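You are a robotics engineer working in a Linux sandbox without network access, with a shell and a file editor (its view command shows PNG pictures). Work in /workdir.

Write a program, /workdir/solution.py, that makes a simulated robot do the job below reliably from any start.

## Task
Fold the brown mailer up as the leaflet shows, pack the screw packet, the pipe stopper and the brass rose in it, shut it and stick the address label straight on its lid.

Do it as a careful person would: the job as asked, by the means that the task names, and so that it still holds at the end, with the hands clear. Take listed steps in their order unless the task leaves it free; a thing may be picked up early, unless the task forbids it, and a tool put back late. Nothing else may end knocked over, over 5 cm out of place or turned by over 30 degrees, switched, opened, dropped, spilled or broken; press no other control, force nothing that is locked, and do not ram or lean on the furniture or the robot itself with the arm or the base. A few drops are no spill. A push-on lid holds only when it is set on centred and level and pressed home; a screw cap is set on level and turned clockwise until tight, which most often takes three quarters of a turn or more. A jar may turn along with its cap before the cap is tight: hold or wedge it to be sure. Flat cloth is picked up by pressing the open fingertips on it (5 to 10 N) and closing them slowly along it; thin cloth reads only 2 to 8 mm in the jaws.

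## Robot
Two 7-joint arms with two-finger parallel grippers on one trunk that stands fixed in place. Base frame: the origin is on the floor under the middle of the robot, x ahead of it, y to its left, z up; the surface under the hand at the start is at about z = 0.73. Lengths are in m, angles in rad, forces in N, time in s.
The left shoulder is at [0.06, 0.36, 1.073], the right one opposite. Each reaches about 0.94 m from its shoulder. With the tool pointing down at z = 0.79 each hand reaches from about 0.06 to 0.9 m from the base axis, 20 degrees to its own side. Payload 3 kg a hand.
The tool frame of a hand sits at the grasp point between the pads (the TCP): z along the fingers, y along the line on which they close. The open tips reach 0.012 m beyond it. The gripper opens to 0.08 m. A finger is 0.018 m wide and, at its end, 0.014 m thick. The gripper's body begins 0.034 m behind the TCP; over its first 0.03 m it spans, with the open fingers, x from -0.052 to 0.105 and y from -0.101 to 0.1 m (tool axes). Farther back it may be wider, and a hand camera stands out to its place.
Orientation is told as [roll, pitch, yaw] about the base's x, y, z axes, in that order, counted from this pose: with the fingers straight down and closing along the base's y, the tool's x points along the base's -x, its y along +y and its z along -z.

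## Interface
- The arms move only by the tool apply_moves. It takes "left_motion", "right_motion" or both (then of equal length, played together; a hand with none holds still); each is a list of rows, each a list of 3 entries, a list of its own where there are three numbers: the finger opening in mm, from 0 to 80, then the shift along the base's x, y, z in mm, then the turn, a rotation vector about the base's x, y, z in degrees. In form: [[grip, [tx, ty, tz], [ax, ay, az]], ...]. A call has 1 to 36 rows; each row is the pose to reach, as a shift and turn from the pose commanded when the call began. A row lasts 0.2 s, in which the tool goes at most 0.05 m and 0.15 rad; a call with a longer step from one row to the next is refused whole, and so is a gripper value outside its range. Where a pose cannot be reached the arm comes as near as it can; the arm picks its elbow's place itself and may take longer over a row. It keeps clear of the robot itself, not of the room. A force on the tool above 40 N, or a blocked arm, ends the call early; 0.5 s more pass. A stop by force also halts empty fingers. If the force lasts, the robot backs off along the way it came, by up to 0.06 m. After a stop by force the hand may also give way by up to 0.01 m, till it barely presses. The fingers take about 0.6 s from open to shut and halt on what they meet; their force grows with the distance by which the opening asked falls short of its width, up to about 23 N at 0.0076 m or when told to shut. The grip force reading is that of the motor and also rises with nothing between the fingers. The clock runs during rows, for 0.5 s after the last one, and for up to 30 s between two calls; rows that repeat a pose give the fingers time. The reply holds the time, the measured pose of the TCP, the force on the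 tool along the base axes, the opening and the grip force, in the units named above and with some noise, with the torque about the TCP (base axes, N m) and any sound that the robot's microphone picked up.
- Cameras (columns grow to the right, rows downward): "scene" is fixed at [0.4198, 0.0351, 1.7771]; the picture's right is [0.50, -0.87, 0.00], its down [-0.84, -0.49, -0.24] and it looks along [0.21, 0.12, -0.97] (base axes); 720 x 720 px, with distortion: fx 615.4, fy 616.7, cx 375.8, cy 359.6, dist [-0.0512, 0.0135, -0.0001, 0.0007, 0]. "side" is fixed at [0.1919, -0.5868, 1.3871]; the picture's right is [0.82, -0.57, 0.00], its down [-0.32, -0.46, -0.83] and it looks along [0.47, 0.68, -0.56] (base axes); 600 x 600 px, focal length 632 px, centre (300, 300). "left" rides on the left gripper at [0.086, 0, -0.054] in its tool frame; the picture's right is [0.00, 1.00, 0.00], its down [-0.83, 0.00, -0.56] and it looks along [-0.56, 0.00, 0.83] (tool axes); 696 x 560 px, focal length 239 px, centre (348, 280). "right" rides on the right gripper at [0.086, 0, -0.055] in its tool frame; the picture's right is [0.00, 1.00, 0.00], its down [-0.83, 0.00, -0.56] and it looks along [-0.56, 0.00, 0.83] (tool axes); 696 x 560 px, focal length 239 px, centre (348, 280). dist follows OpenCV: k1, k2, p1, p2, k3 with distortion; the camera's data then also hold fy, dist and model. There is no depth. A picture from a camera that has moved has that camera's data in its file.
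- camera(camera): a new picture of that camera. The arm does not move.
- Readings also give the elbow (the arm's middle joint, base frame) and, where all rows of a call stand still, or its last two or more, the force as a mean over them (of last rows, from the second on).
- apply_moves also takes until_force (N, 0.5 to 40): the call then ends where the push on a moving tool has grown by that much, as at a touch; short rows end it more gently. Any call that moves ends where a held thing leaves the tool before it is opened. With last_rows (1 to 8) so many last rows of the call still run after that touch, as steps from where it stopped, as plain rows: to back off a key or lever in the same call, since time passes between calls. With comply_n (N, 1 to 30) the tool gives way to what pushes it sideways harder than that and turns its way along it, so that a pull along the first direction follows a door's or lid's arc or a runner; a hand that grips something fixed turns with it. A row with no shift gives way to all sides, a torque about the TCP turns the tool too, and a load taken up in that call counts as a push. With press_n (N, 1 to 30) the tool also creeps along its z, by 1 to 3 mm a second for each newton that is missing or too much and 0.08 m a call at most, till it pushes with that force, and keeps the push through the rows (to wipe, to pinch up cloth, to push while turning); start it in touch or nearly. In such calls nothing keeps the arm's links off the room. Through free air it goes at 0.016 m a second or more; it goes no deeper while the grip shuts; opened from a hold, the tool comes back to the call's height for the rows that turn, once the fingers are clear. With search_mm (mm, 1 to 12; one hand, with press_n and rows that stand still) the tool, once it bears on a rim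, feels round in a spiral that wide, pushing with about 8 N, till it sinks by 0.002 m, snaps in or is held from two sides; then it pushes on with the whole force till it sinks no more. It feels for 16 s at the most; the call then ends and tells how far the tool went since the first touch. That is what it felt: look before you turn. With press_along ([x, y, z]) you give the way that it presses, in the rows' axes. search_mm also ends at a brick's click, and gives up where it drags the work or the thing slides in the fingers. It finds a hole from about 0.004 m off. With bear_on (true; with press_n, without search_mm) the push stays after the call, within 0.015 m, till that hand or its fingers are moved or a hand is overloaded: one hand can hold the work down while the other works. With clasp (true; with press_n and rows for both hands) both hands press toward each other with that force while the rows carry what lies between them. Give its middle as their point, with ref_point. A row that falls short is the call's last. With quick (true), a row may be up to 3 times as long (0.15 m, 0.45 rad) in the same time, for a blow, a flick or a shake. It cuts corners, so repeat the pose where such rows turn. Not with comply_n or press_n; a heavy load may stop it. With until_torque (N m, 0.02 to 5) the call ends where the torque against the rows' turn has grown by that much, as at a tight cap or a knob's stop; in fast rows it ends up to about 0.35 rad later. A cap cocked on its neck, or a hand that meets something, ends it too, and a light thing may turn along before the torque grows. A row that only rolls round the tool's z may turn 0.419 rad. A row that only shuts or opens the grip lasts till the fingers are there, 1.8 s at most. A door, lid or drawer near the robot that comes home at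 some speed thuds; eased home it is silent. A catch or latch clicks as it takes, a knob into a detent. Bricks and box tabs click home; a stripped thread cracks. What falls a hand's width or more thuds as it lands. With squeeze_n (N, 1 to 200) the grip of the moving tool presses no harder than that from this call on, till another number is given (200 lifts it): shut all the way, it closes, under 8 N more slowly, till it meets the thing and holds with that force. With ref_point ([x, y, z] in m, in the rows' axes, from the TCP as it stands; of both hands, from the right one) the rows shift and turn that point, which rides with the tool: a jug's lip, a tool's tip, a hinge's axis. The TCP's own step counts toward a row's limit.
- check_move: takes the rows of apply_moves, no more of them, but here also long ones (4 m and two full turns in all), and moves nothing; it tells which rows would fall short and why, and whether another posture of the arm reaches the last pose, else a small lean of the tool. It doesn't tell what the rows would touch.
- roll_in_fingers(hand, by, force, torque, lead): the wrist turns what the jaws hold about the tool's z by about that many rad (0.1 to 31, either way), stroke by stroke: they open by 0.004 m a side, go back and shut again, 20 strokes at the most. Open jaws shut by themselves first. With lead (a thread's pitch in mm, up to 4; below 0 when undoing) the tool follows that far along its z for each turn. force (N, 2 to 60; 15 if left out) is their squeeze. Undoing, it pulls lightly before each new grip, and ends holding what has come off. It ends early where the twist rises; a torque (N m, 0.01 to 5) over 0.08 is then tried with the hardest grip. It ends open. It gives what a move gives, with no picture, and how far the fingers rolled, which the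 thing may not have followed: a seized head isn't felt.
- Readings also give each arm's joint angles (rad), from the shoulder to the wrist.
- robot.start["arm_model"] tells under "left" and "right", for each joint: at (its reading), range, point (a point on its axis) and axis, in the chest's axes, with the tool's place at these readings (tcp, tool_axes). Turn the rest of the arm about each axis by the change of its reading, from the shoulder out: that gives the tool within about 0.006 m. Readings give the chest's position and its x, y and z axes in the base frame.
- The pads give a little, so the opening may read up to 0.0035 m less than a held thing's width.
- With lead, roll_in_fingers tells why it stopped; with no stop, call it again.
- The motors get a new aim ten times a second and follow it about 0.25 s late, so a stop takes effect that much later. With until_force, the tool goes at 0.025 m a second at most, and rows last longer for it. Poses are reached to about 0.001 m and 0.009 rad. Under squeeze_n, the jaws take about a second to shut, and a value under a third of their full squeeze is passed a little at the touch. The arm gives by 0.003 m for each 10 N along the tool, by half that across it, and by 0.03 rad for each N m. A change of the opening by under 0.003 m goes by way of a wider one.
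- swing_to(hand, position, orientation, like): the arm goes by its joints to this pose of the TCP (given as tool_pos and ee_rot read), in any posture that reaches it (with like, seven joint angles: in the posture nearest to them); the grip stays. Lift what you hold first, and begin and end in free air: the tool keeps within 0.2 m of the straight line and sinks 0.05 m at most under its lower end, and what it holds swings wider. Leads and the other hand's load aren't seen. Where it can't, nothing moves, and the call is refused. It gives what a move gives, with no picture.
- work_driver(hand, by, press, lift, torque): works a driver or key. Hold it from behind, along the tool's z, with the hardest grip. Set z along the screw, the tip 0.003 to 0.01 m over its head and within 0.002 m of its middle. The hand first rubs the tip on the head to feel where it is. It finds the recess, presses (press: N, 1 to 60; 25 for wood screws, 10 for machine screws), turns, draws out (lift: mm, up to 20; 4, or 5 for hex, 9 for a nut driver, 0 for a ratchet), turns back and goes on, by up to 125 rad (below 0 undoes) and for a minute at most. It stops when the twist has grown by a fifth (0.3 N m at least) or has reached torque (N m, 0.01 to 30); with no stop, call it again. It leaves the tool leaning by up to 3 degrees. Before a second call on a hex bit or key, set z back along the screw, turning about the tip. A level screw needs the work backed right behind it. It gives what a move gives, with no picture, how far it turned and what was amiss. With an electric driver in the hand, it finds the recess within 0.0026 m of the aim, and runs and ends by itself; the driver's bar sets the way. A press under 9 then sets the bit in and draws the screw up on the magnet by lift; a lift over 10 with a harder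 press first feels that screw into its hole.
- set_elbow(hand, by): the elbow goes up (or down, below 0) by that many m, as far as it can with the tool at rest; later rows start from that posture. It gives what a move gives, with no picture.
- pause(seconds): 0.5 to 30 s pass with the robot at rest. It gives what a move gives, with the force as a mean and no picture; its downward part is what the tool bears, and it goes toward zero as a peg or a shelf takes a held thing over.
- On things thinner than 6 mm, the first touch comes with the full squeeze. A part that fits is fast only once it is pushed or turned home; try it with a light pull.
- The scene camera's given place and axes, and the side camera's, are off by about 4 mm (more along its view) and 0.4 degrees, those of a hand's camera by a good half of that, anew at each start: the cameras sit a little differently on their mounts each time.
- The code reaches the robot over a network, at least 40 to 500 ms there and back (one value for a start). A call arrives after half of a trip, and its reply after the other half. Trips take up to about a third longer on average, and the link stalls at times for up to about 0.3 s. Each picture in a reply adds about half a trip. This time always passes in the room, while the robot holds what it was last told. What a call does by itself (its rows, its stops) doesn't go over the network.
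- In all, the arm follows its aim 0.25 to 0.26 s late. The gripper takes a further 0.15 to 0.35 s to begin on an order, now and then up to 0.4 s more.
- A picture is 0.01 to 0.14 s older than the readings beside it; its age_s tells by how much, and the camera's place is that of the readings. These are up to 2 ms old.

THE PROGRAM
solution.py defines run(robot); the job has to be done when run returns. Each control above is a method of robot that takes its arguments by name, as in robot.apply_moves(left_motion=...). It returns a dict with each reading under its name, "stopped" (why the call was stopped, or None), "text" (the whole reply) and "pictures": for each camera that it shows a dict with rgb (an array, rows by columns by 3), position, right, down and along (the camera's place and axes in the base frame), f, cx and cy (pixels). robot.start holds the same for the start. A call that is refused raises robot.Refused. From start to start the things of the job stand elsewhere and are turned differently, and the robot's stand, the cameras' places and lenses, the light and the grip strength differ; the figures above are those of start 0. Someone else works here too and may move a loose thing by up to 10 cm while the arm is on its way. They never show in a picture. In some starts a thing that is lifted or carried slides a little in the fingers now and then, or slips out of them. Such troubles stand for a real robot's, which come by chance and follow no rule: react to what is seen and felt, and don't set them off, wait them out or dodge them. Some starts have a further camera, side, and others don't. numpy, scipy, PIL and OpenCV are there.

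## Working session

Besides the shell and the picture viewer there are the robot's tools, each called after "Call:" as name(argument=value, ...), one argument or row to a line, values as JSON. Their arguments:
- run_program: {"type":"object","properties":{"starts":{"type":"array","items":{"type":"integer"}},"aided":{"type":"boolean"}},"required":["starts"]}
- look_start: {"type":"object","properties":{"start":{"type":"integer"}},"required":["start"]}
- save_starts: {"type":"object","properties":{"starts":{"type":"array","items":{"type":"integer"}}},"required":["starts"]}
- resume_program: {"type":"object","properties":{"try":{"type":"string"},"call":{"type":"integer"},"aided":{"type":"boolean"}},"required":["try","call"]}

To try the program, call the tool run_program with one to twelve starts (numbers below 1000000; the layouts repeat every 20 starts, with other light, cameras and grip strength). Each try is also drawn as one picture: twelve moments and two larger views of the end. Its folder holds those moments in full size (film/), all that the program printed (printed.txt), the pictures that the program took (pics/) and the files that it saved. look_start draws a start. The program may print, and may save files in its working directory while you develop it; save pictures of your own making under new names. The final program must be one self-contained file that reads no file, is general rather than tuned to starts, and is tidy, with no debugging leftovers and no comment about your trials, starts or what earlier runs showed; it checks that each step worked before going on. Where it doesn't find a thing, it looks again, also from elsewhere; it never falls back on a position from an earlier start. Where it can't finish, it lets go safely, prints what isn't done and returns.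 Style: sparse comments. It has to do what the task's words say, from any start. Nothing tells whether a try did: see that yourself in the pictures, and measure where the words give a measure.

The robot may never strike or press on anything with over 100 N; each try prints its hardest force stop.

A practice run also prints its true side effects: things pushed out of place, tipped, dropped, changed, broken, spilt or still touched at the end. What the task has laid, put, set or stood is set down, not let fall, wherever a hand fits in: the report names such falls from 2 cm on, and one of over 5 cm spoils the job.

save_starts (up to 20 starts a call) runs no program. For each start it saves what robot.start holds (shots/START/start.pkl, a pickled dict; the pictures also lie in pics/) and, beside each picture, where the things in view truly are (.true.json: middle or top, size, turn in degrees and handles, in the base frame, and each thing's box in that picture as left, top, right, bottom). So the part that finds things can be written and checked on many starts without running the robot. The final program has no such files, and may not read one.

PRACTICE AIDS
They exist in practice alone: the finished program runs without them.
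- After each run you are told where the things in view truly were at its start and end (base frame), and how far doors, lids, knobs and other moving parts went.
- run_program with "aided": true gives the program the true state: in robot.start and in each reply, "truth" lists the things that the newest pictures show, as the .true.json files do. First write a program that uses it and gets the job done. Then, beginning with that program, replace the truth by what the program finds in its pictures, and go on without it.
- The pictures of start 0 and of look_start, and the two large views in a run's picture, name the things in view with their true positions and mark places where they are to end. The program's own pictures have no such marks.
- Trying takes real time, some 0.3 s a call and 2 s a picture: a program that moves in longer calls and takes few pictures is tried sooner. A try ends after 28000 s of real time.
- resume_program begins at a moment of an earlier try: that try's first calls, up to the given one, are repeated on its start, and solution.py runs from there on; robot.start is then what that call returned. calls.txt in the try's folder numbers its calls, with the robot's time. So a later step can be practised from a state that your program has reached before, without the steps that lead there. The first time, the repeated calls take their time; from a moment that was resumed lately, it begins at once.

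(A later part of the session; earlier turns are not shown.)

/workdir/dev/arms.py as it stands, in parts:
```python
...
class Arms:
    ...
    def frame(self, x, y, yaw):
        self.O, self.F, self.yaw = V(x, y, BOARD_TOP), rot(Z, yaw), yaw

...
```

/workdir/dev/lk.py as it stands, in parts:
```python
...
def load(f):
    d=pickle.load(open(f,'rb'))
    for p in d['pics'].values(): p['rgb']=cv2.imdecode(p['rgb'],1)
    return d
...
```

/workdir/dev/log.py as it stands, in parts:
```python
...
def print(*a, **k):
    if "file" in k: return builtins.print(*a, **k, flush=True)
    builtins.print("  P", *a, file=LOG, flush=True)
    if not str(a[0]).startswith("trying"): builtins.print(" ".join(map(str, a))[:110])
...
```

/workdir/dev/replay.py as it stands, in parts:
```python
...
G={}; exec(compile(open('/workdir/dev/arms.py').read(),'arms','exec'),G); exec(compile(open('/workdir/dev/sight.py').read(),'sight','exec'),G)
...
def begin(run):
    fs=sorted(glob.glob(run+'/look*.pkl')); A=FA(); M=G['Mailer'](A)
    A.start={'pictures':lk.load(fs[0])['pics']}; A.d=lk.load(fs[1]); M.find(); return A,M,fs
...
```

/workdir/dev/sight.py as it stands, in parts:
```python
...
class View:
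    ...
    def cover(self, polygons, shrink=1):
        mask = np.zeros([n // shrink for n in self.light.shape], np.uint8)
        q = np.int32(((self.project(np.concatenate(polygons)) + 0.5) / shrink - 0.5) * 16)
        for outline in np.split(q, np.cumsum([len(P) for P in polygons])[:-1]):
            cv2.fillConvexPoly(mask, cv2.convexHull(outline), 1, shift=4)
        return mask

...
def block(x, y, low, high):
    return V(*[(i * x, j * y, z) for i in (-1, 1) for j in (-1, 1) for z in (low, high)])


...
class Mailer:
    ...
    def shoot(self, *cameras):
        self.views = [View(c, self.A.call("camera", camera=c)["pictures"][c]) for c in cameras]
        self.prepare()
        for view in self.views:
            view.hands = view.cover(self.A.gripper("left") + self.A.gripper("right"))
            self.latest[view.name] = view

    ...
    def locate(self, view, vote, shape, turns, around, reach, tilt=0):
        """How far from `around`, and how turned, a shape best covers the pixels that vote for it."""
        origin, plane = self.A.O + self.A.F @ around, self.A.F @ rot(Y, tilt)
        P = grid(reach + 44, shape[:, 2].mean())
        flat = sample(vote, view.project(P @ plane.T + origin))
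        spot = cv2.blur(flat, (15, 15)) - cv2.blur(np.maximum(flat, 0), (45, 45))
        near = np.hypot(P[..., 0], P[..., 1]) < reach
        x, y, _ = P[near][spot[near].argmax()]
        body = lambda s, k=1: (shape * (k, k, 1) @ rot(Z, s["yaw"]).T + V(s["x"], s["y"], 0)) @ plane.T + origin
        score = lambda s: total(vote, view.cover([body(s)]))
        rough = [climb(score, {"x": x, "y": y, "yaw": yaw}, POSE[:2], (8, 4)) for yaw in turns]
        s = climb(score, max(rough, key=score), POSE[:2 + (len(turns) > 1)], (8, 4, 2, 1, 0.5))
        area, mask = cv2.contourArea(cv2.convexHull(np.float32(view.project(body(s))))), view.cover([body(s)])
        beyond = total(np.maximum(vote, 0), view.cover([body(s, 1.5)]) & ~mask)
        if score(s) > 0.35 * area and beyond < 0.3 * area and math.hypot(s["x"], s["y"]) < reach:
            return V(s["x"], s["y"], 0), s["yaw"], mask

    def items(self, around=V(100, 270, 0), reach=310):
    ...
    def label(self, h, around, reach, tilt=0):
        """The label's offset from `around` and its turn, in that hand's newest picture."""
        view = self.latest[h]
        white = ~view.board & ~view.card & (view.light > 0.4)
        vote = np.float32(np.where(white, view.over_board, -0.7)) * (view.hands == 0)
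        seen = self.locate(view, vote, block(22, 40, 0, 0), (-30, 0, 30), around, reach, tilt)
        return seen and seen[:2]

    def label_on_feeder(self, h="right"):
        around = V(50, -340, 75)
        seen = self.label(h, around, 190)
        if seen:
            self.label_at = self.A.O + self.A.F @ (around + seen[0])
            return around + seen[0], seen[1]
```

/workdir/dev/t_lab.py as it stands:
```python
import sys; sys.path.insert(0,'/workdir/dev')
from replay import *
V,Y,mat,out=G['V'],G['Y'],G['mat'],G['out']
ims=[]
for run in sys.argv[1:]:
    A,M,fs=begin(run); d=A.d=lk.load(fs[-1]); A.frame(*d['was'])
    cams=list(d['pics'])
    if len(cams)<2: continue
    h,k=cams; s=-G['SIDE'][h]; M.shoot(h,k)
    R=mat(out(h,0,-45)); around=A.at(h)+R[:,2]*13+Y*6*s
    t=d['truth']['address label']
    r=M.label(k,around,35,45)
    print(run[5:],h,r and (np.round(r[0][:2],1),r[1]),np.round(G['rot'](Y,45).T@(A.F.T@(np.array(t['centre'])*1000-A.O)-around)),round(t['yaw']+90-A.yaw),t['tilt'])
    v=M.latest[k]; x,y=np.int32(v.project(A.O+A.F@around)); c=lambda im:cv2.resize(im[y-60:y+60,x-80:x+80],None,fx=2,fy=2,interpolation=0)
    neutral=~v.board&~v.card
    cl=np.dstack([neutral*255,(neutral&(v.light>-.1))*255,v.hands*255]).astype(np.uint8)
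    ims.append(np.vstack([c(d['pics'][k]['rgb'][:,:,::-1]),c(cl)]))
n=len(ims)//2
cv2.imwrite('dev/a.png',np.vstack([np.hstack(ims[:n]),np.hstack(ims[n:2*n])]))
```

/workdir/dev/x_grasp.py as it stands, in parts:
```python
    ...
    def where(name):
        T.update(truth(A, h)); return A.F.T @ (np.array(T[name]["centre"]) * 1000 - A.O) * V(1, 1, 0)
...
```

View /workdir/dev/a.png

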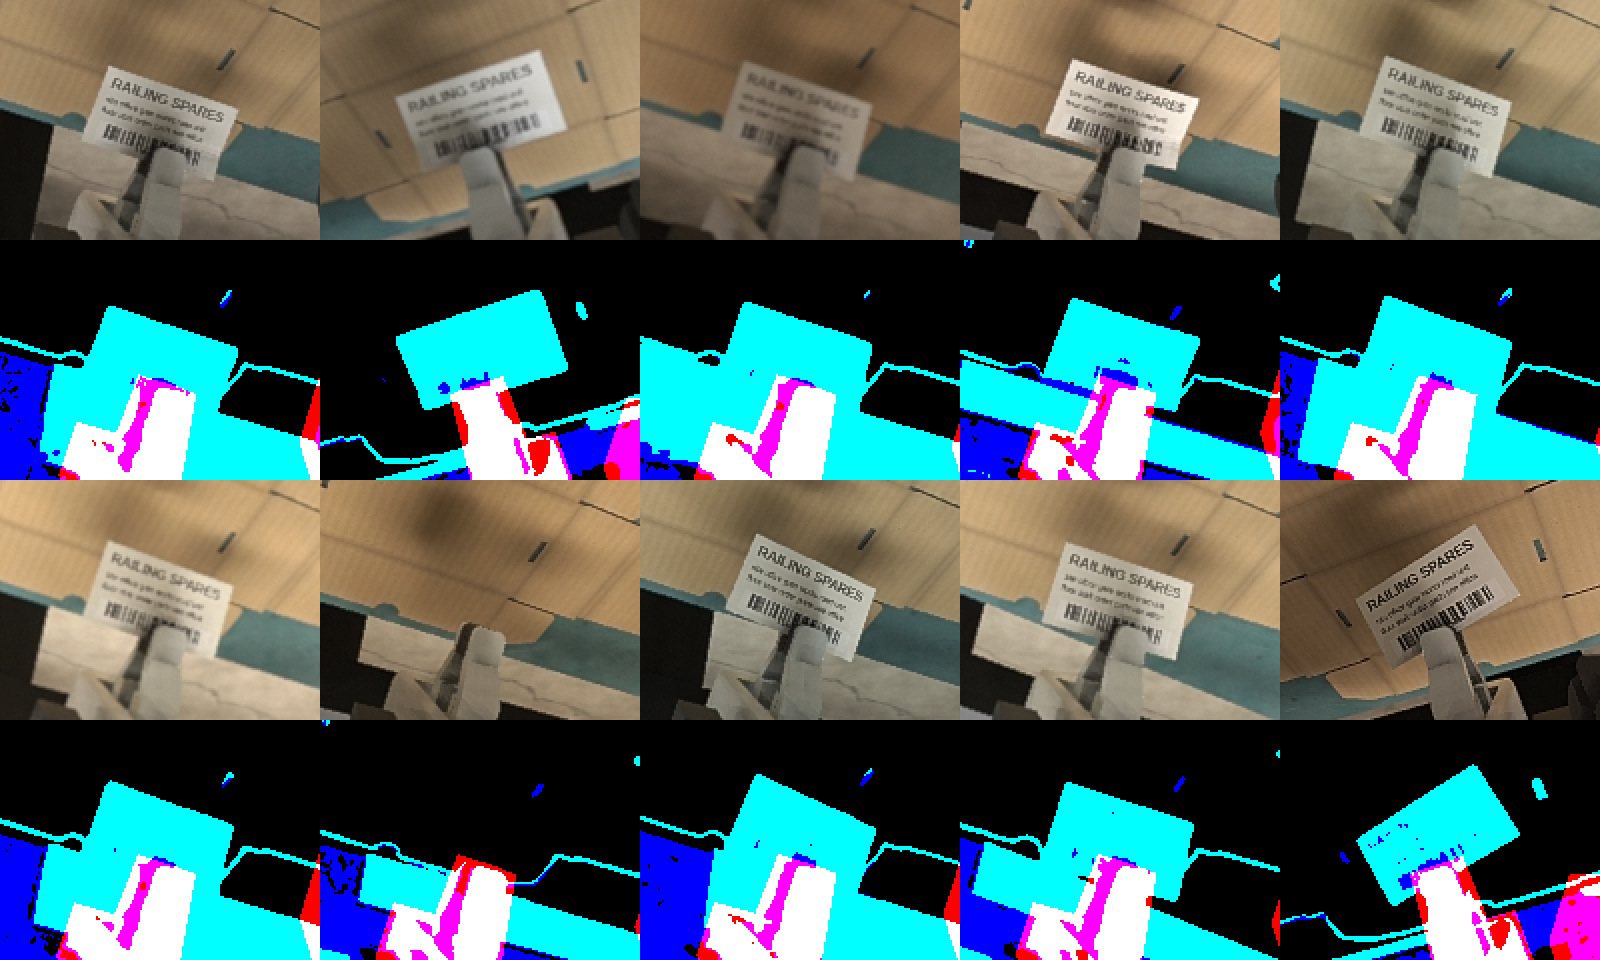

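```bash
cd /workdir; export OMP_NUM_THREADS=1; sed -i 's/white = ~view.board \& ~view.card \& (view.light > 0.4)/white = ~view.board \& ~view.card \& (view.light > (-0.2 if tilt else 0.4))/' dev/sight.py; grep -n "white =" dev/sight.py; python3 dev/t_lab.py runs/083_start8[0-58] runs/083_start9*; for r in 61 62 63 73 75 77 79; do echo == $r; grep -n "^  \|^stick" runs/082_start$r/moves.txt | sed -n '/stick_label/,$p' | cut -c1-150 | head -14; done
```

```text
359:        white = ~view.board & ~view.card & (view.light > (-0.2 if tilt else 0.4))
083_start80 right (array([-1.,  0.]), 0.75) [-3.  1.  3.] 0 27
083_start81 left (array([ 5.5, -1.5]), -1.5) [ 2. -1.  4.] -1 25
083_start82 right (array([0., 1.]), 1.25) [-2.  1. -1.] 0 46
083_start83 right (array([4., 0.]), 2.0) [ 3. -0.  2.] 1 25
083_start84 right (array([2., 2.]), -0.25) [ 2.  1. -0.] 0 46
083_start85 right (array([0., 0.]), 0) [-1.  1. -0.] 0 46
083_start88 right None [  38. -278.   14.] 0 0
083_start90 right (array([ 2., -1.]), -4.25) [ 2. -1. -1.] -4 47
083_start91 right (array([-0.5, -0.5]), 2.25) [-1.  1. -1.] 0 46
083_start95 left (array([3.5, 3.5]), 13.25) [ 3.  3. -1.] 9 46
083_start99 right (array([5.5, 0. ]), 1.25) [5. 1. 1.] 0 42
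== 61
301:stick_label
302:  label None ([-62, 26, 0], -1, 0)
304:  shoot29 stick_label t889 c2
305:  label ([-61.0, 26.5], 0.0) ([-62, 26, 0], -1, 0)
306:stick_label:1170 t892 c2 |l [22.3,200.2,148.7] d[-1,0,1] F[-1,0,0] w80 |R [129.3,-510.3,200.8] d[1,0,-1] F[1,0,0] w80 e1.25 q2.1,-1.1,1.2,-1.2
308:  shoot30 stick_label t896 c2
309:  label None ([-62, 26, 0], -1, 0)
310:  P trying again: the label is not where it was
318:  look31 stick_label t914 c2 l88
319:  label None ([-12, -292, 15], -1, 0)
320:stick_label
321:  label None ([-62, 26, 0], -1, 0)
323:  shoot32 stick_label t921 c2
324:  label ([-61.0, 26.0], -0.75) ([-62, 26, 0], -1, 0)
== 62
269:stick_label
270:  label ([-12.5, 26.0], 0.25) ([-11, 27, 0], 0, 0)
272:  shoot27 stick_label t770 c2
273:  label ([-11.5, 26.5], 0.75) ([-11, 27, 0], 0, 0)
278:stick_label:1174 t781 c2 |l [20.7,201.6,149.5] d[-1,-1,0] F[0,1,-1] w80 |R [-2.9,-27.3,112.2] d[0,-1,0] F[0,0,0] w7 e1.20 q2.5,-2.3,1.1,0.3
279:stick_label:1178 t784 c2 |L [125.1,31.1,129.9] d[0,-1,0] F[1,0,0] w80 e1.15 q1.1,-0.8,1.3,-1.7 |r [-2.8,-27.8,112.2] d[0,0,0] F[0,1,-1] w7
280:  shoot28 stick_label t784 c2
281:  label None ([0, 1, 17], 0, 48)
282:stick_label:1178 t787 c2 |L [134.6,72.1,109.7] d[0,-2,0] F[-1,1,-2] w80 e1.16 q1.2,-0.8,1.2,-1.7 |r [-2.8,-28.3,112.1] d[0,0,0] F[0,0,0] w7
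283:  shoot29 stick_label t787 c2
284:  label None ([1, 1, 17], 0, 41)
285:  P trying again: the label is not in the fingers
293:  look30 stick_label t800 c2 l88
294:  label ([-10.0, -102.5], -5.75) ([-20, -170, 73], 70, 90)
== 63
290:stick_label
291:  label None ([-28, 23, 0], -2, 0)
293:  shoot29 stick_label t805 c2
294:  label ([-28.0, 23.5], -2.25) ([-28, 23, 0], -2, 0)
296:  shoot30 stick_label t807 c2
297:  label ([-26.5, 24.0], -2.25) ([-28, 23, 0], -2, 0)
302:stick_label:1174 t817 c2 |l [19.3,201.5,150.7] d[1,-1,-1] F[0,0,0] w80 |R [-3.9,-26.8,112.5] d[1,-1,0] F[0,-1,0] w0 e1.20 q2.8,-2.3,1.3,0.4
303:stick_label:1178 t821 c2 |L [124.5,30.3,130.8] d[1,0,-1] F[-1,0,0] w80 e1.17 q1.6,-1.2,1.3,-1.3 |r [-3.9,-27.5,112.3] d[1,0,0] F[0,0,1] w0
304:  shoot31 stick_label t821 c2
305:  label None ([1, 0, 2], 1, 35)
306:stick_label:1178 t824 c2 |L [133.4,70.3,109.9] d[2,0,0] F[0,0,0] w80 e1.17 q1.7,-1.2,1.2,-1.3 |r [-3.7,-27.7,112.1] d[1,0,0] F[0,0,0] w0
307:  shoot32 stick_label t824 c2
308:  label None ([1, -1, 1], 1, 35)
309:  P trying again: the label is not in the fingers
== 73
313:stick_label
314:  label None ([-31, 22, 0], -2, 0)
316:  shoot33 stick_label t893 c2
317:  label ([-32.0, 22.0], -2.25) ([-31, 22, 0], -2, 0)
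319:  shoot34 stick_label t895 c2
320:  label ([-31.0, 22.0], -2.5) ([-31, 22, 0], -2, 0)
325:stick_label:1174 t907 c2 |l [21.5,201.0,150.1] d[-1,-1,0] F[1,0,0] w80 |R [-1.6,-27.2,111.0] d[-1,-1,1] F[-1,0,0] w0 e1.21 q2.3,-2.1,1.3,0.4
326:stick_label:1178 t910 c2 |L [125.4,29.3,130.2] d[0,1,0] F[0,0,0] w80 e1.18 q1.8,-1.2,1.3,-1.5 |r [-1.7,-27.4,111.4] d[-1,-1,1] F[0,-1,0] w0
327:  shoot35 stick_label t910 c2
328:  label None ([2, 0, -2], 1, 47)
329:stick_label:1178 t913 c2 |L [134.6,68.5,109.5] d[0,1,0] F[0,-1,0] w80 e1.17 q1.8,-1.2,1.2,-1.5 |r [-1.8,-27.3,111.4] d[-1,-1,1] F[0,0,-1] w0
330:  shoot36 stick_label t913 c2
331:  label None ([2, 0, -2], 1, 47)
332:  P trying again: the label is not in the fingers
== 75
332:stick_label
333:  label None ([-58, 27, 0], -1, 0)
335:  shoot33 stick_label t925 c2
336:  label None ([-58, 27, 0], -1, 0)
338:  shoot34 stick_label t927 c2
339:  label ([-59.0, 26.5], -0.75) ([-58, 27, 0], -1, 0)
340:stick_label:1170 t930 c2 |l [20.0,202.9,149.8] d[1,-2,0] F[-1,0,0] w80 |R [129.8,-509.1,203.6] d[0,-1,-4] F[0,1,0] w79 e1.24 q2.1,-1.1,1.3,-1.1
342:  shoot35 stick_label t934 c2
343:  label None ([-58, 27, 0], -1, 0)
344:  P trying again: the label is not where it was
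352:  look36 stick_label t952 c2 l91
353:  label None ([-8, -292, 15], -1, 0)
354:stick_label
355:  label None ([-58, 26, 0], -1, 0)
== 77
295:stick_label
296:  label None ([-26, 27, 0], 0, 0)
298:  shoot29 stick_label t862 c2
299:  label ([-26.0, 26.0], 0.0) ([-26, 27, 0], 0, 0)
301:  shoot30 stick_label t864 c2
302:  label ([-25.0, 26.0], 0.25) ([-26, 27, 0], 0, 0)
307:stick_label:1174 t875 c2 |l [20.7,200.8,149.1] d[0,0,1] F[-1,-1,0] w80 |R [-2.6,-28.2,110.8] d[0,0,1] F[-1,0,0] w0 e1.20 q2.6,-2.3,1.2,0.3
308:stick_label:1178 t878 c2 |L [124.1,29.3,128.6] d[1,1,1] F[0,0,0] w80 e1.14 q1.3,-1.2,1.4,-1.5 |r [-2.7,-29.0,110.9] d[0,1,1] F[0,-1,0] w0
309:  shoot31 stick_label t878 c2
310:  label None ([0, 1, 5], -1, 22)
311:stick_label:1178 t882 c2 |L [132.9,71.1,110.2] d[2,-1,0] F[0,-1,0] w80 e1.14 q1.4,-1.2,1.3,-1.5 |r [-2.9,-28.6,110.3] d[0,1,2] F[0,1,0] w0
312:  shoot32 stick_label t882 c2
313:  label None ([0, 1, 4], -1, 22)
314:  P trying again: the label is not in the fingers
== 79
279:stick_label
280:  label None ([30, 26, 0], 0, 0)
282:  shoot29 stick_label t898 c2
283:  label ([30.0, 25.5], 0.0) ([30, 26, 0], 0, 0)
285:  shoot30 stick_label t901 c2
286:  label ([30.5, 25.0], -0.25) ([30, 26, 0], 0, 0)
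291:stick_label:1174 t914 c2 |l [20.1,201.8,149.3] d[-1,-1,1] F[-1,1,0] w80 |R [-2.9,-28.6,111.1] d[0,1,1] F[0,-1,-1] w1 e1.22 q2.4,-2.2,1.1,0.4
292:stick_label:1178 t918 c2 |L [125.9,30.7,129.4] d[-1,-1,1] F[0,0,0] w80 e1.14 q1.2,-1.2,1.4,-1.6 |r [-2.9,-28.5,111.1] d[0,0,1] F[0,1,0] w1
293:  shoot31 stick_label t918 c2
294:  label None ([5, 1, 4], -2, 11)
295:stick_label:1178 t922 c2 |L [135.6,70.9,108.3] d[-1,-1,2] F[1,0,0] w80 e1.13 q1.3,-1.2,1.3,-1.6 |r [-2.7,-28.8,111.1] d[0,1,1] F[1,0,-1] w1
296:  shoot32 stick_label t922 c2
297:  label None ([5, 1, 3], -3, 15)
298:  P trying again: the label is not in the fingers
```

```bash
cd /workdir; export OMP_NUM_THREADS=1; cat > dev/t_hov.py <<'E'
import sys; sys.path.insert(0,'/workdir/dev')
from replay import *
V,Y,mat,out=G['V'],G['Y'],G['mat'],G['out']
ims=[]
for a in sys.argv[1:]:
    run,i=a.split(':'); A,M,fs=begin('runs/'+run); d=A.d=lk.load(fs[int(i)]); A.frame(*d['was'])
    h=[c for c in d['pics'] if c!='scene'][-1]; M.shoot(h)
    t=d['truth']['address label']; r=M.label_on_feeder(h)
    print(a,h,r,np.round(A.F.T@(np.array(t['centre'])*1000-A.O)))
    v=M.latest[h]; white=~v.board&~v.card&(v.light>.4)
    cl=np.dstack([white*255,v.over_board*100,v.hands*255]).astype(np.uint8)
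    ims.append(np.vstack([cv2.resize(x,(464,373)) for x in (d['pics'][h]['rgb'][:,:,::-1],cl)]))
cv2.imwrite('dev/a.png',np.hstack(ims))
E
ls runs/083_start81/*.pkl;  python3 dev/t_hov.py 082_start61:30 082_start75:33 083_start81:3 083_start95:3
```

```text
runs/083_start81/look00.pkl
runs/083_start81/look01.pkl
runs/083_start81/look02.pkl
runs/083_start81/look03.pkl
082_start61:30 left None [ -12. -314.   75.]
082_start75:33 right None [  -8. -313.   75.]
083_start81:3 right None [ 10. -22.  93.]
083_start95:3 right None [  7. -18.  90.]
```

View /workdir/dev/a.png

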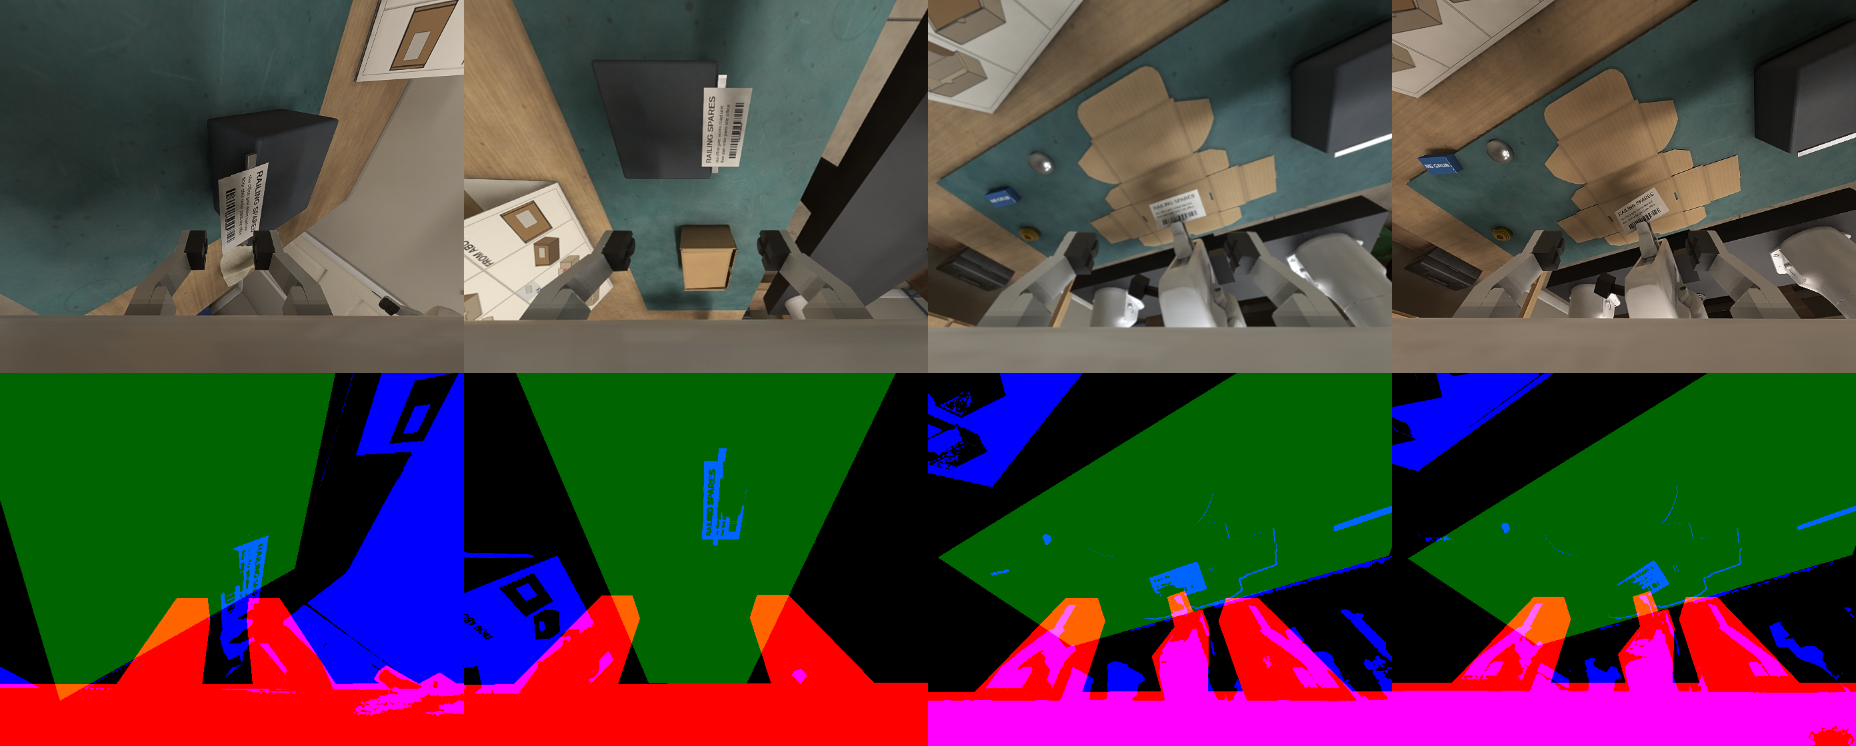

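```bash
cd /workdir; export OMP_NUM_THREADS=1; cat > dev/t_thr.py <<'E'
import sys; sys.path.insert(0,'/workdir/dev')
from replay import *
V,Y,Z=G['V'],G['Y'],G['Z']
def one(run):
    try: A,M,fs=begin(run)
    except Exception as e: return []
    res=[]
    for i,f in enumerate(fs[1:],1):
        d=A.d=lk.load(f)
        t=d['truth'].get('address label')
        if not t or t['tilt']>8 or abs(t['centre'][2]-.817)>.004: continue
        if not (d['step'].startswith(('stick','seek','shut')) or i in (1,3)): continue
        if i>1: A.frame(*d['was'])
        for h in d['pics']:
            if h=='scene' or (h=='left' and len(d['pics'])>1): continue
            M.shoot(h); v=M.latest[h]; p=A.F.T@(np.array(t['centre'])*1000-A.O)
            P=(G['block'](19,37,0,0)@G['rot'](Z,t['yaw']+90).T)+np.array(t['centre'])*1000
            m=(v.cover([P])>0)&(v.hands==0)
            P2=(G['block'](30,40,0,0)+V(75,0,0))@G['rot'](Z,t['yaw']+90).T+np.array(t['centre'])*1000
            m2=(v.cover([P2])>0)&(v.hands==0)
            if m.sum()<50: continue
            s=f"{run[5:]}:{i} {h[0]} n{m.sum()} L{np.round(np.percentile(v.light[m],[25,50]),2)} card{v.card[m].mean():.2f} ob{v.over_board[m].mean():.2f} F{np.round(np.percentile(v.light[m2],90),2) if m2.any() else ''}"
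            for thr in (.4,.2,0.05,-.1):
                around=V(50,-340,75)
                white=~v.board&~v.card&(v.light>thr)
                vote=np.float32(np.where(white,v.over_board,-0.7))*(v.hands==0)
                r=M.locate(v,vote,G['block'](22,40,0,0),(-30,0,30),around,190)
                s+=' | '+(str(np.round(np.r_[(r[0]+around-p)[:2],r[1]+A.yaw-t['yaw']-90]).astype(int).tolist()).replace(' ','') if r else 'None')
            res.append(s)
    return res
from multiprocessing import Pool
cv2.setNumThreads(1)
with Pool(2) as p:
    for r in p.map(one,sys.argv[1:],1):
        for s in r: print(s)
E
python3 dev/t_thr.py runs/082_start* runs/083_start* > dev/thr.txt; wc -l dev/thr.txt; grep None dev/thr.txt | cut -c5-; echo; grep -v None dev/thr.txt | shuf -n 25 | cut -c5-
```

```text
81 dev/thr.txt
start61:28 r n11898 L[0.2  0.36] card0.00 ob1.00 F-0.5899999737739563 | None | None | [0,0,-1] | [0,0,0]
start61:30 l n5411 L[0.22 0.43] card0.00 ob0.81 F-0.05999999865889549 | None | [2,1,0] | [2,1,0] | [2,1,0]
start61:31 r n12199 L[0.21 0.37] card0.00 ob1.00 F-0.5699999928474426 | None | None | [0,0,0] | [0,0,0]
start61:33 l n5734 L[0.22 0.39] card0.00 ob0.81 F-0.05000000074505806 | None | [3,0,0] | [2,0,-1] | [3,0,0]
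start61:34 r n11709 L[0.22 0.37] card0.00 ob1.00 F-0.5600000023841858 | None | None | [0,0,0] | [0,0,0]
start61:36 l n5427 L[0.23 0.42] card0.00 ob0.82 F-0.05999999865889549 | None | [3,0,0] | [2,0,0] | [2,1,-1]
start61:37 r n11802 L[0.19 0.33] card0.00 ob1.00 F-0.5199999809265137 | None | None | [0,0,0] | [0,1,-1]
start63:28 r n11109 L[0.61 0.83] card0.00 ob1.00 F-0.3100000023841858 | None | [0,0,0] | [0,1,0] | [0,1,0]
start73:32 r n11341 L[0.59 0.8 ] card0.00 ob1.00 F-0.4399999976158142 | None | [-1,0,0] | [-2,0,-1] | [-1,0,0]
start75:1 r n14483 L[0.37 0.59] card0.00 ob1.00 F-0.47999998927116394 | None | [-1,0,0] | [-1,0,0] | [-1,0,0]
start75:3 r n14632 L[0.35 0.58] card0.00 ob1.00 F-0.5 | None | [-1,0,0] | [-1,0,0] | [-1,0,0]
start75:32 r n11219 L[-0.05  0.18] card0.00 ob1.00 F-0.5899999737739563 | None | None | None | None
start75:33 r n6112 L[0.17 0.32] card0.00 ob1.00 F-0.6399999856948853 | None | [-1,0,0] | [-1,0,0] | [-1,0,1]
start75:35 l n5454 L[0.21 0.42] card0.00 ob0.79 F0.07000000029802322 | None | [1,0,-1] | [1,0,0] | [1,0,0]
start75:36 r n11786 L[-0.08  0.15] card0.00 ob1.00 F-0.5600000023841858 | None | None | None | None
start75:37 r n6417 L[0.16 0.32] card0.00 ob1.00 F-0.6899999976158142 | None | [0,0,1] | [0,0,0] | [0,0,0]
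start75:39 l n5617 L[0.25 0.43] card0.00 ob0.77 F0.09000000357627869 | None | [1,0,0] | [1,0,1] | [1,1,0]
start75:40 r n11897 L[-0.06  0.13] card0.00 ob1.00 F-0.5400000214576721 | None | None | None | None
start75:41 r n6086 L[0.17 0.33] card0.00 ob1.00 F-0.6800000071525574 | None | [-1,0,0] | [-1,0,0] | [-1,-1,0]
start75:43 l n5370 L[0.25 0.47] card0.00 ob0.79 F0.07999999821186066 | None | [2,0,0] | [1,1,-2] | [2,0,1]
start75:44 r n12122 L[-0.09  0.11] card0.00 ob1.00 F-0.5400000214576721 | None | None | None | None
start77:28 r n11950 L[0.65 0.83] card0.00 ob1.00 F-0.3499999940395355 | None | [0,-1,0] | [0,-1,0] | [0,-1,0]
start79:28 r n11591 L[0.65 0.89] card0.00 ob1.00 F-0.18000000715255737 | None | None | None | [-1,0,-1]
start90:2 r n5343 L[0.69 0.84] card0.00 ob1.00 F0.11999999731779099 | [1,-1,0] | [1,-1,0] | [1,-1,0] | None

start91:2 r n9948 L[0.61 0.8 ] card0.00 ob1.00 F-0.4099999964237213 | [0,-1,0] | [0,-1,0] | [0,-1,0] | [0,-1,0]
start80:2 r n4945 L[0.6  0.77] card0.00 ob1.00 F0.009999999776482582 | [0,0,0] | [0,-1,0] | [0,-1,0] | [0,-1,-1]
start84:1 r n14603 L[0.63 0.78] card0.00 ob1.00 F-0.1599999964237213 | [-2,-1,0] | [-2,0,0] | [-2,0,0] | [-2,0,0]
start85:1 r n14204 L[0.6  0.81] card0.00 ob1.00 F-0.28999999165534973 | [0,0,0] | [0,0,0] | [0,0,0] | [0,0,0]
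start79:29 r n6336 L[0.4  0.62] card0.00 ob1.00 F-0.33000001311302185 | [0,0,0] | [0,0,0] | [-1,-1,0] | [-1,-1,0]
start63:30 r n5305 L[0.64 0.82] card0.00 ob1.00 F0.05000000074505806 | [2,1,0] | [2,1,0] | [2,0,0] | [2,0,0]
start63:1 r n14007 L[0.57 0.79] card0.00 ob1.00 F-0.2199999988079071 | [0,-1,0] | [0,-1,0] | [0,-1,0] | [0,-1,0]
start61:1 r n14440 L[0.41 0.6 ] card0.00 ob1.00 F-0.4300000071525574 | [0,-1,0] | [0,-1,0] | [0,0,0] | [0,0,0]
start61:29 r n5962 L[0.43 0.57] card0.00 ob1.00 F-0.5400000214576721 | [1,0,1] | [0,0,0] | [1,0,0] | [1,0,0]
start73:1 r n14279 L[0.57 0.77] card0.00 ob1.00 F-0.41999998688697815 | [0,0,0] | [0,0,0] | [0,1,0] | [0,1,0]
start74:1 r n13491 L[0.64 0.86] card0.00 ob1.00 F-0.1599999964237213 | [0,-2,0] | [0,-2,0] | [0,-1,0] | [0,-1,0]
start84:2 r n4852 L[0.72 0.87] card0.00 ob1.00 F0.15000000596046448 | [0,-1,-1] | [-1,-1,0] | [-1,-1,0] | [66,6,31]
start77:3 r n14511 L[0.47 0.7 ] card0.00 ob1.00 F-0.2800000011920929 | [1,-2,0] | [1,-2,0] | [1,-1,0] | [1,-1,0]
start68:3 r n14711 L[0.49 0.72] card0.00 ob1.00 F-0.1899999976158142 | [-1,-1,0] | [-1,-1,0] | [-1,-1,0] | [-1,-1,0]
start61:3 r n14000 L[0.42 0.6 ] card0.00 ob1.00 F-0.44999998807907104 | [0,0,0] | [0,0,0] | [0,0,0] | [0,1,0]
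start99:2 r n4716 L[0.73 0.85] card0.00 ob1.00 F0.05000000074505806 | [2,-1,0] | [1,-1,0] | [1,-1,0] | [1,-2,0]
start83:1 r n13758 L[0.6  0.77] card0.00 ob1.00 F-0.2800000011920929 | [-1,0,0] | [-1,0,0] | [-1,0,0] | [-1,1,0]
start83:2 r n4987 L[0.71 0.85] card0.00 ob1.00 F0.07999999821186066 | [1,1,-1] | [0,1,1] | [0,1,0] | [0,0,0]
start86:3 r n14608 L[0.53 0.75] card0.00 ob1.00 F-0.38999998569488525 | [-2,-1,0] | [-2,-1,0] | [-2,-1,0] | [-2,0,0]
start61:35 r n5667 L[0.49 0.61] card0.00 ob1.00 F-0.5400000214576721 | [0,0,0] | [0,0,0] | [0,0,0] | [1,-1,0]
start71:2 r n11147 L[0.59 0.82] card0.00 ob1.00 F-0.3700000047683716 | [0,-1,0] | [0,-1,0] | [0,-1,0] | [0,-2,0]
start75:42 r n2240 L[0.67 0.8 ] card0.00 ob1.00 F-0.28999999165534973 | [-1,0,0] | [-1,-1,0] | [-1,-1,-1] | [0,-1,0]
start77:29 r n6169 L[0.41 0.59] card0.00 ob1.00 F-0.5299999713897705 | [0,-1,0] | [-1,-1,0] | [-1,-1,0] | [0,-1,0]
start88:1 r n13765 L[0.46 0.72] card0.00 ob1.00 F-0.2800000011920929 | [0,-1,0] | [0,-1,0] | [0,0,0] | [0,0,0]
start82:1 r n13729 L[0.63 0.79] card0.00 ob1.00 F-0.28999999165534973 | [0,0,0] | [0,1,0] | [0,1,0] | [0,1,0]
```

```bash
cd /workdir; export OMP_NUM_THREADS=1; python3 - <<'E'
s=open('dev/sight.py').read()
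a=s.index('        view = self.latest[h]\n        white'); b=s.index('    def label_on_feeder')
s=s[:a]+'''        view = self.latest[h]
        for shade in (-0.2,) if tilt else (0.4, 0.15, -0.1):
            white = ~view.board & ~view.card & (view.light > shade)
            vote = np.float32(np.where(white, view.over_board, -0.7)) * (view.hands == 0)
            seen = self.locate(view, vote, block(22, 40, 0, 0), (-30, 0, 30), around, reach, tilt)
            if seen:
                return seen[:2]

'''+s[b:]
open('dev/sight.py','w').write(s)
E
cat > dev/t_fp.py <<'E'
import sys; sys.path.insert(0,'/workdir/dev')
from replay import *
V,Y,Z=G['V'],G['Y'],G['Z']
def one(run):
    try: A,M,fs=begin(run)
    except Exception as e: return []
    res=[]
    for i,f in enumerate(fs[1:],1):
        d=A.d=lk.load(f)
        t=d['truth'].get('address label')
        there=t and t['tilt']<8 and abs(t['centre'][2]-.817)<.004
        if i>1: A.frame(*d['was'])
        if 'right' not in d['pics'] or (len(d['pics'])<3 and not d['step'].startswith('stick')): continue
        M.shoot('right'); r=M.label_on_feeder()
        if there:
            p=A.F.T@(np.array(t['centre'])*1000-A.O)
            e=r and np.r_[(r[0]-p)[:2],r[1]+A.yaw-t['yaw']-90]
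            res.append('ok' if r and abs(e).max()<3.5 else f"{run[5:]}:{i} {r and np.round(e)} at{np.round(p)}")
        else: res.append(f"{run[5:]}:{i} FP {r} {t and t['centre']}" if r else 'no')
    return res
from multiprocessing import Pool
cv2.setNumThreads(1)
with Pool(2) as p:
    R=sum(p.map(one,sys.argv[1:],1),[])
print(R.count('ok'),R.count('no')); print('\n'.join(r for r in R if r not in('ok','no')))
E
python3 dev/t_fp.py runs/082_start* runs/083_start* runs/081_start*
```

```text
281 48
082_start61:9 [  0. -13.  -0.] at[  54. -296.   75.]
082_start61:14 None at[  18. -371.   75.]
082_start61:17 None at[  25. -374.   75.]
082_start62:12 None at[  45. -371.   75.]
082_start62:15 None at[  25. -375.   75.]
082_start63:12 None at[  50. -371.   75.]
082_start63:15 None at[  27. -377.   75.]
082_start68:8 [-1. -6.  0.] at[  57. -299.   75.]
082_start68:11 [-0. -7. -0.] at[  58. -297.   75.]
082_start71:1 None at[   4. -369.   75.]
082_start71:3 None at[   4. -369.   75.]
082_start71:5 None at[   5. -368.   75.]
082_start71:7 None at[   1. -368.   75.]
082_start71:8 None at[   7. -369.   75.]
082_start71:9 None at[   7. -368.   75.]
082_start71:10 None at[   9. -343.   75.]
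082_start71:11 None at[   8. -344.   75.]
082_start71:12 None at[   8. -343.   75.]
082_start71:13 None at[   8. -344.   75.]
082_start73:15 None at[  36. -371.   75.]
082_start73:18 None at[  20. -376.   75.]
082_start73:42 FP (array([  -5., -176.,   75.]), -1.5) [0.504, -0.221, 0.908]
082_start74:16 None at[  71. -370.   75.]
082_start74:19 None at[  57. -379.   75.]
082_start75:16 None at[  18. -371.   75.]
082_start75:19 None at[  18. -372.   75.]
082_start75:21 None at[  24. -372.   75.]
082_start75:22 None at[  -7. -314.   75.]
082_start75:29 None at[   1. -313.   75.]
082_start75:30 None at[  -1. -313.   75.]
082_start75:31 None at[   2. -314.   75.]
082_start75:32 None at[  -7. -315.   75.]
082_start75:36 None at[  -8. -313.   75.]
082_start75:40 None at[  -8. -314.   75.]
082_start75:44 None at[  -8. -314.   75.]
082_start77:14 None at[  29. -370.   75.]
082_start77:17 None at[  18. -373.   75.]
082_start77:39 FP (array([ -61.5, -210. ,   75. ]), -28.25) [0.543, -0.488, 0.952]
082_start79:14 None at[  90. -371.   75.]
082_start79:17 None at[  73. -379.   75.]
082_start79:25 None at[  79. -317.   75.]
082_start79:26 None at[  78. -317.   75.]
082_start79:35 FP (array([ -52. , -257.5,   75. ]), 3.0) [0.584, -0.424, 0.956]
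083_start81:3 FP (array([  17., -268.,   75.]), -48.5) [0.46, -0.062, 0.835]
083_start88:3 None at[  43. -300.   75.]
083_start91:1 None at[   4. -369.   75.]
081_start43:14 FP (array([  37.5, -300.5,   75. ]), -2.75) [0.491, -0.42, 0.817]
081_start43:21 FP (array([  41., -299.,   75.]), -2.25) [0.491, -0.42, 0.817]
081_start43:24 FP (array([  41., -299.,   75.]), -2.25) [0.491, -0.42, 0.817]
081_start43:25 FP (array([  41., -299.,   75.]), -2.25) [0.492, -0.42, 0.817]
081_start43:26 FP (array([  41., -299.,   75.]), -2.25) [0.492, -0.42, 0.817]
081_start43:27 FP (array([  34. , -299.5,   75. ]), -3.0) [0.492, -0.42, 0.817]
081_start43:28 FP (array([  32.5, -299. ,   75. ]), -2.75) [0.492, -0.42, 0.817]
081_start51:1 None at[   5. -370.   75.]
081_start51:3 None at[   5. -369.   75.]
081_start51:5 None at[   0. -369.   75.]
081_start51:6 None at[   2. -369.   75.]
081_start51:7 None at[   2. -368.   75.]
081_start51:8 None at[   6. -367.   75.]
081_start51:11 None at[   5. -365.   75.]
081_start51:13 None at[   1. -367.   75.]
081_start51:15 None at[ -14. -369.   75.]
081_start51:17 None at[ -21. -369.   75.]
081_start51:19 None at[ -28. -369.   75.]
081_start55:16 FP (array([  38.5, -302.5,   75. ]), -2.5) [0.445, -0.288, 0.817]
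081_start55:17 FP (array([  35.5, -303. ,   75. ]), -2.75) [0.445, -0.288, 0.817]
081_start55:24 FP (array([ -12. , -301.5,   75. ]), -1.25) [0.445, -0.288, 0.817]
081_start55:25 FP (array([ -12. , -301.5,   75. ]), -1.75) [0.445, -0.288, 0.817]
081_start55:26 FP (array([  -8. , -302.5,   75. ]), -0.5) [0.445, -0.288, 0.817]
081_start55:27 FP (array([ -15.5, -302.5,   75. ]), -2.0) [0.445, -0.288, 0.817]
081_start55:28 FP (array([ -15. , -303.5,   75. ]), -3.0) [0.445, -0.288, 0.817]
```

```bash
cd /workdir; export OMP_NUM_THREADS=1; python3 - <<'E'
s=open('dev/sight.py').read()
s=s.replace('''            return V(s["x"], s["y"], 0), s["yaw"], mask
''','''            return V(s["x"], s["y"], 0), s["yaw"], mask, (score(s) - beyond) / area
''')
a=s.index('        view = self.latest[h]\n        for shade'); b=s.index('    def label_on_feeder')
s=s[:a]+'''        view, finds = self.latest[h], []
        for shade in (-0.2,) if tilt else (0.4, 0.15, -0.1):
            white = ~view.board & ~view.card & (view.light > shade)
            vote = np.float32(np.where(white, view.over_board, -0.7)) * (view.hands == 0)
            finds.append(self.locate(view, vote, block(22, 40, 0, 0), (-30, 0, 30), around, reach, tilt))
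        best = max(filter(None, finds), key=lambda seen: seen[3], default=None)
        self.Q = [f and round(f[3], 2) for f in finds]
        return best and best[:2]

'''+s[b:]
open('dev/sight.py','w').write(s)
s=open('dev/t_fp.py').read()
s=s.replace("res.append('ok' if r and abs(e).max()<3.5 else f\"{run[5:]}:{i} {r and np.round(e)} at{np.round(p)}\")","res.append('ok' if r and abs(e).max()<3.5 and max(q or 0 for q in M.Q)>.5 else 'far' if not r and p[1]<-340 else f\"{run[5:]}:{i} {r and np.round(e)} at{np.round(p)} {M.Q}\")").replace("{t and t['centre']}\"","{t and t['centre']} {M.Q}\"").replace("('ok','no')","('ok','no','far')").replace("t['tilt']<8 and ","")
open('dev/t_fp.py','w').write(s)
E
python3 dev/t_fp.py runs/082_start* runs/083_start* runs/081_start*
```

```text
257 47
082_start61:18 [ 0.  0. -0.] at[  -7. -314.   75.] [None, None, 0.4]
082_start61:25 [0. 0. 0.] at[  -0. -314.   75.] [None, 0.35, 0.41]
082_start61:26 [ 0.  0. -0.] at[  -2. -313.   75.] [None, 0.35, 0.43]
082_start61:27 [ 0.  0. -0.] at[  -1. -313.   75.] [None, 0.36, 0.43]
082_start61:28 [ 0. -0.  0.] at[ -12. -314.   75.] [None, None, 0.39]
082_start61:31 [ 0.  0. -0.] at[ -12. -314.   75.] [None, None, 0.41]
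082_start61:34 [ 0.  0. -0.] at[ -12. -314.   75.] [None, 0.35, 0.41]
082_start61:37 [ 0.  1. -1.] at[ -12. -314.   75.] [None, None, 0.41]
082_start62:16 [-1. -0.  0.] at[  43. -314.   75.] [0.42, 0.47, 0.49]
082_start62:23 [-1. -1. -0.] at[  38. -316.   75.] [0.42, 0.46, 0.47]
082_start62:24 [-1. -0.  1.] at[  37. -315.   75.] [0.42, 0.46, 0.48]
082_start62:26 [-1. -0.  0.] at[  38. -313.   75.] [0.43, 0.48, 0.49]
082_start63:16 [0. 0. 0.] at[  40. -314.   75.] [0.4, 0.44, 0.45]
082_start63:25 [ 0.  1. -0.] at[  32. -317.   75.] [0.37, 0.4, 0.41]
082_start63:26 [ 0.  1. -0.] at[  31. -316.   75.] [0.38, 0.42, 0.43]
082_start63:27 [0. 0. 0.] at[  33. -315.   75.] [0.39, 0.43, 0.45]
082_start63:28 [0. 1. 0.] at[  21. -317.   75.] [None, 0.38, 0.4]
082_start73:19 [-0. -0. -0.] at[  35. -314.   75.] [0.41, 0.46, 0.49]
082_start73:26 [-0. -0. -0.] at[  32. -316.   75.] [0.39, 0.44, 0.46]
082_start73:29 [-0. -0. -0.] at[  32. -315.   75.] [0.39, 0.45, 0.47]
082_start73:30 [-0. -0. -0.] at[  30. -315.   75.] [0.38, 0.43, 0.45]
082_start73:31 [-0. -0. -0.] at[  34. -314.   75.] [0.38, 0.43, 0.45]
082_start73:32 [-1. -0. -0.] at[  19. -318.   75.] [None, 0.37, 0.38]
082_start73:42 FP (array([  -5., -176.,   75.]), -1.5) [0.504, -0.221, 0.908] [None, 0.3, None]
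082_start74:20 [ 0. -1.  0.] at[  70. -313.   75.] [0.43, 0.47, 0.5]
082_start74:25 [ 1. -1. -0.] at[  68. -315.   75.] [0.42, 0.46, 0.48]
082_start74:28 [ 0. -1. -0.] at[  67. -315.   75.] [0.41, 0.44, 0.46]
082_start75:22 None at[  -7. -314.   75.] [None, None, None]
082_start75:29 None at[   1. -313.   75.] [None, None, None]
082_start75:30 None at[  -1. -313.   75.] [None, None, None]
082_start75:31 None at[   2. -314.   75.] [None, None, None]
082_start75:32 None at[  -7. -315.   75.] [None, None, None]
082_start75:36 None at[  -8. -313.   75.] [None, None, None]
082_start75:40 None at[  -8. -314.   75.] [None, None, None]
082_start75:44 None at[  -8. -314.   75.] [None, None, None]
082_start77:18 [ 1. -1.  0.] at[  26. -313.   75.] [None, 0.35, 0.36]
082_start77:25 [ 0. -1.  0.] at[  25. -315.   75.] [None, None, 0.35]
082_start77:26 [-0. -1.  1.] at[  25. -314.   75.] [None, 0.34, 0.36]
082_start77:27 [-0. -1.  1.] at[  31. -312.   75.] [None, 0.37, 0.39]
082_start77:28 [-0. -1. -0.] at[  23. -313.   75.] [None, 0.35, 0.36]
082_start77:39 FP (array([ -61.5, -210. ,   75. ]), -28.25) [0.543, -0.488, 0.952] [None, None, 0.27]
082_start79:6 [-0. -0. -0.] at[ 115. -302.   75.] [0.44, 0.49, 0.5]
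082_start79:13 [-0. -0. -1.] at[  85. -305.   75.] [0.4, 0.44, 0.46]
082_start79:18 [-0. -0. -0.] at[  84. -314.   75.] [None, None, 0.36]
082_start79:25 None at[  79. -317.   75.] [None, None, None]
082_start79:26 None at[  78. -317.   75.] [None, None, None]
082_start79:27 [-1. -0.  1.] at[  84. -314.   75.] [None, 0.35, 0.36]
082_start79:28 [-1. -0. -1.] at[  78. -316.   75.] [None, None, 0.35]
082_start79:35 FP (array([ -52. , -257.5,   75. ]), 3.0) [0.584, -0.424, 0.956] [None, None, 0.29]
083_start81:3 FP (array([  34., -278.,   75.]), -73.0) [0.46, -0.062, 0.835] [None, 0.27, 0.67]
083_start88:1 [-0. -0. -0.] at[  55. -300.   75.] [0.38, 0.46, 0.5]
083_start88:3 None at[  43. -300.   75.] [None, None, None]
081_start55:24 [1. 0. 2.] at[ -13. -302.   75.] [None, None, 0.42]
081_start55:25 [1. 0. 1.] at[ -13. -302.   75.] [None, None, 0.43]
081_start55:26 [1. 0. 2.] at[  -9. -303.   75.] [None, None, 0.44]
081_start55:27 [1. 0. 1.] at[ -16. -303.   75.] [None, None, 0.45]
081_start55:29 None at[ -15. -303.   75.] [None, None, None]
```

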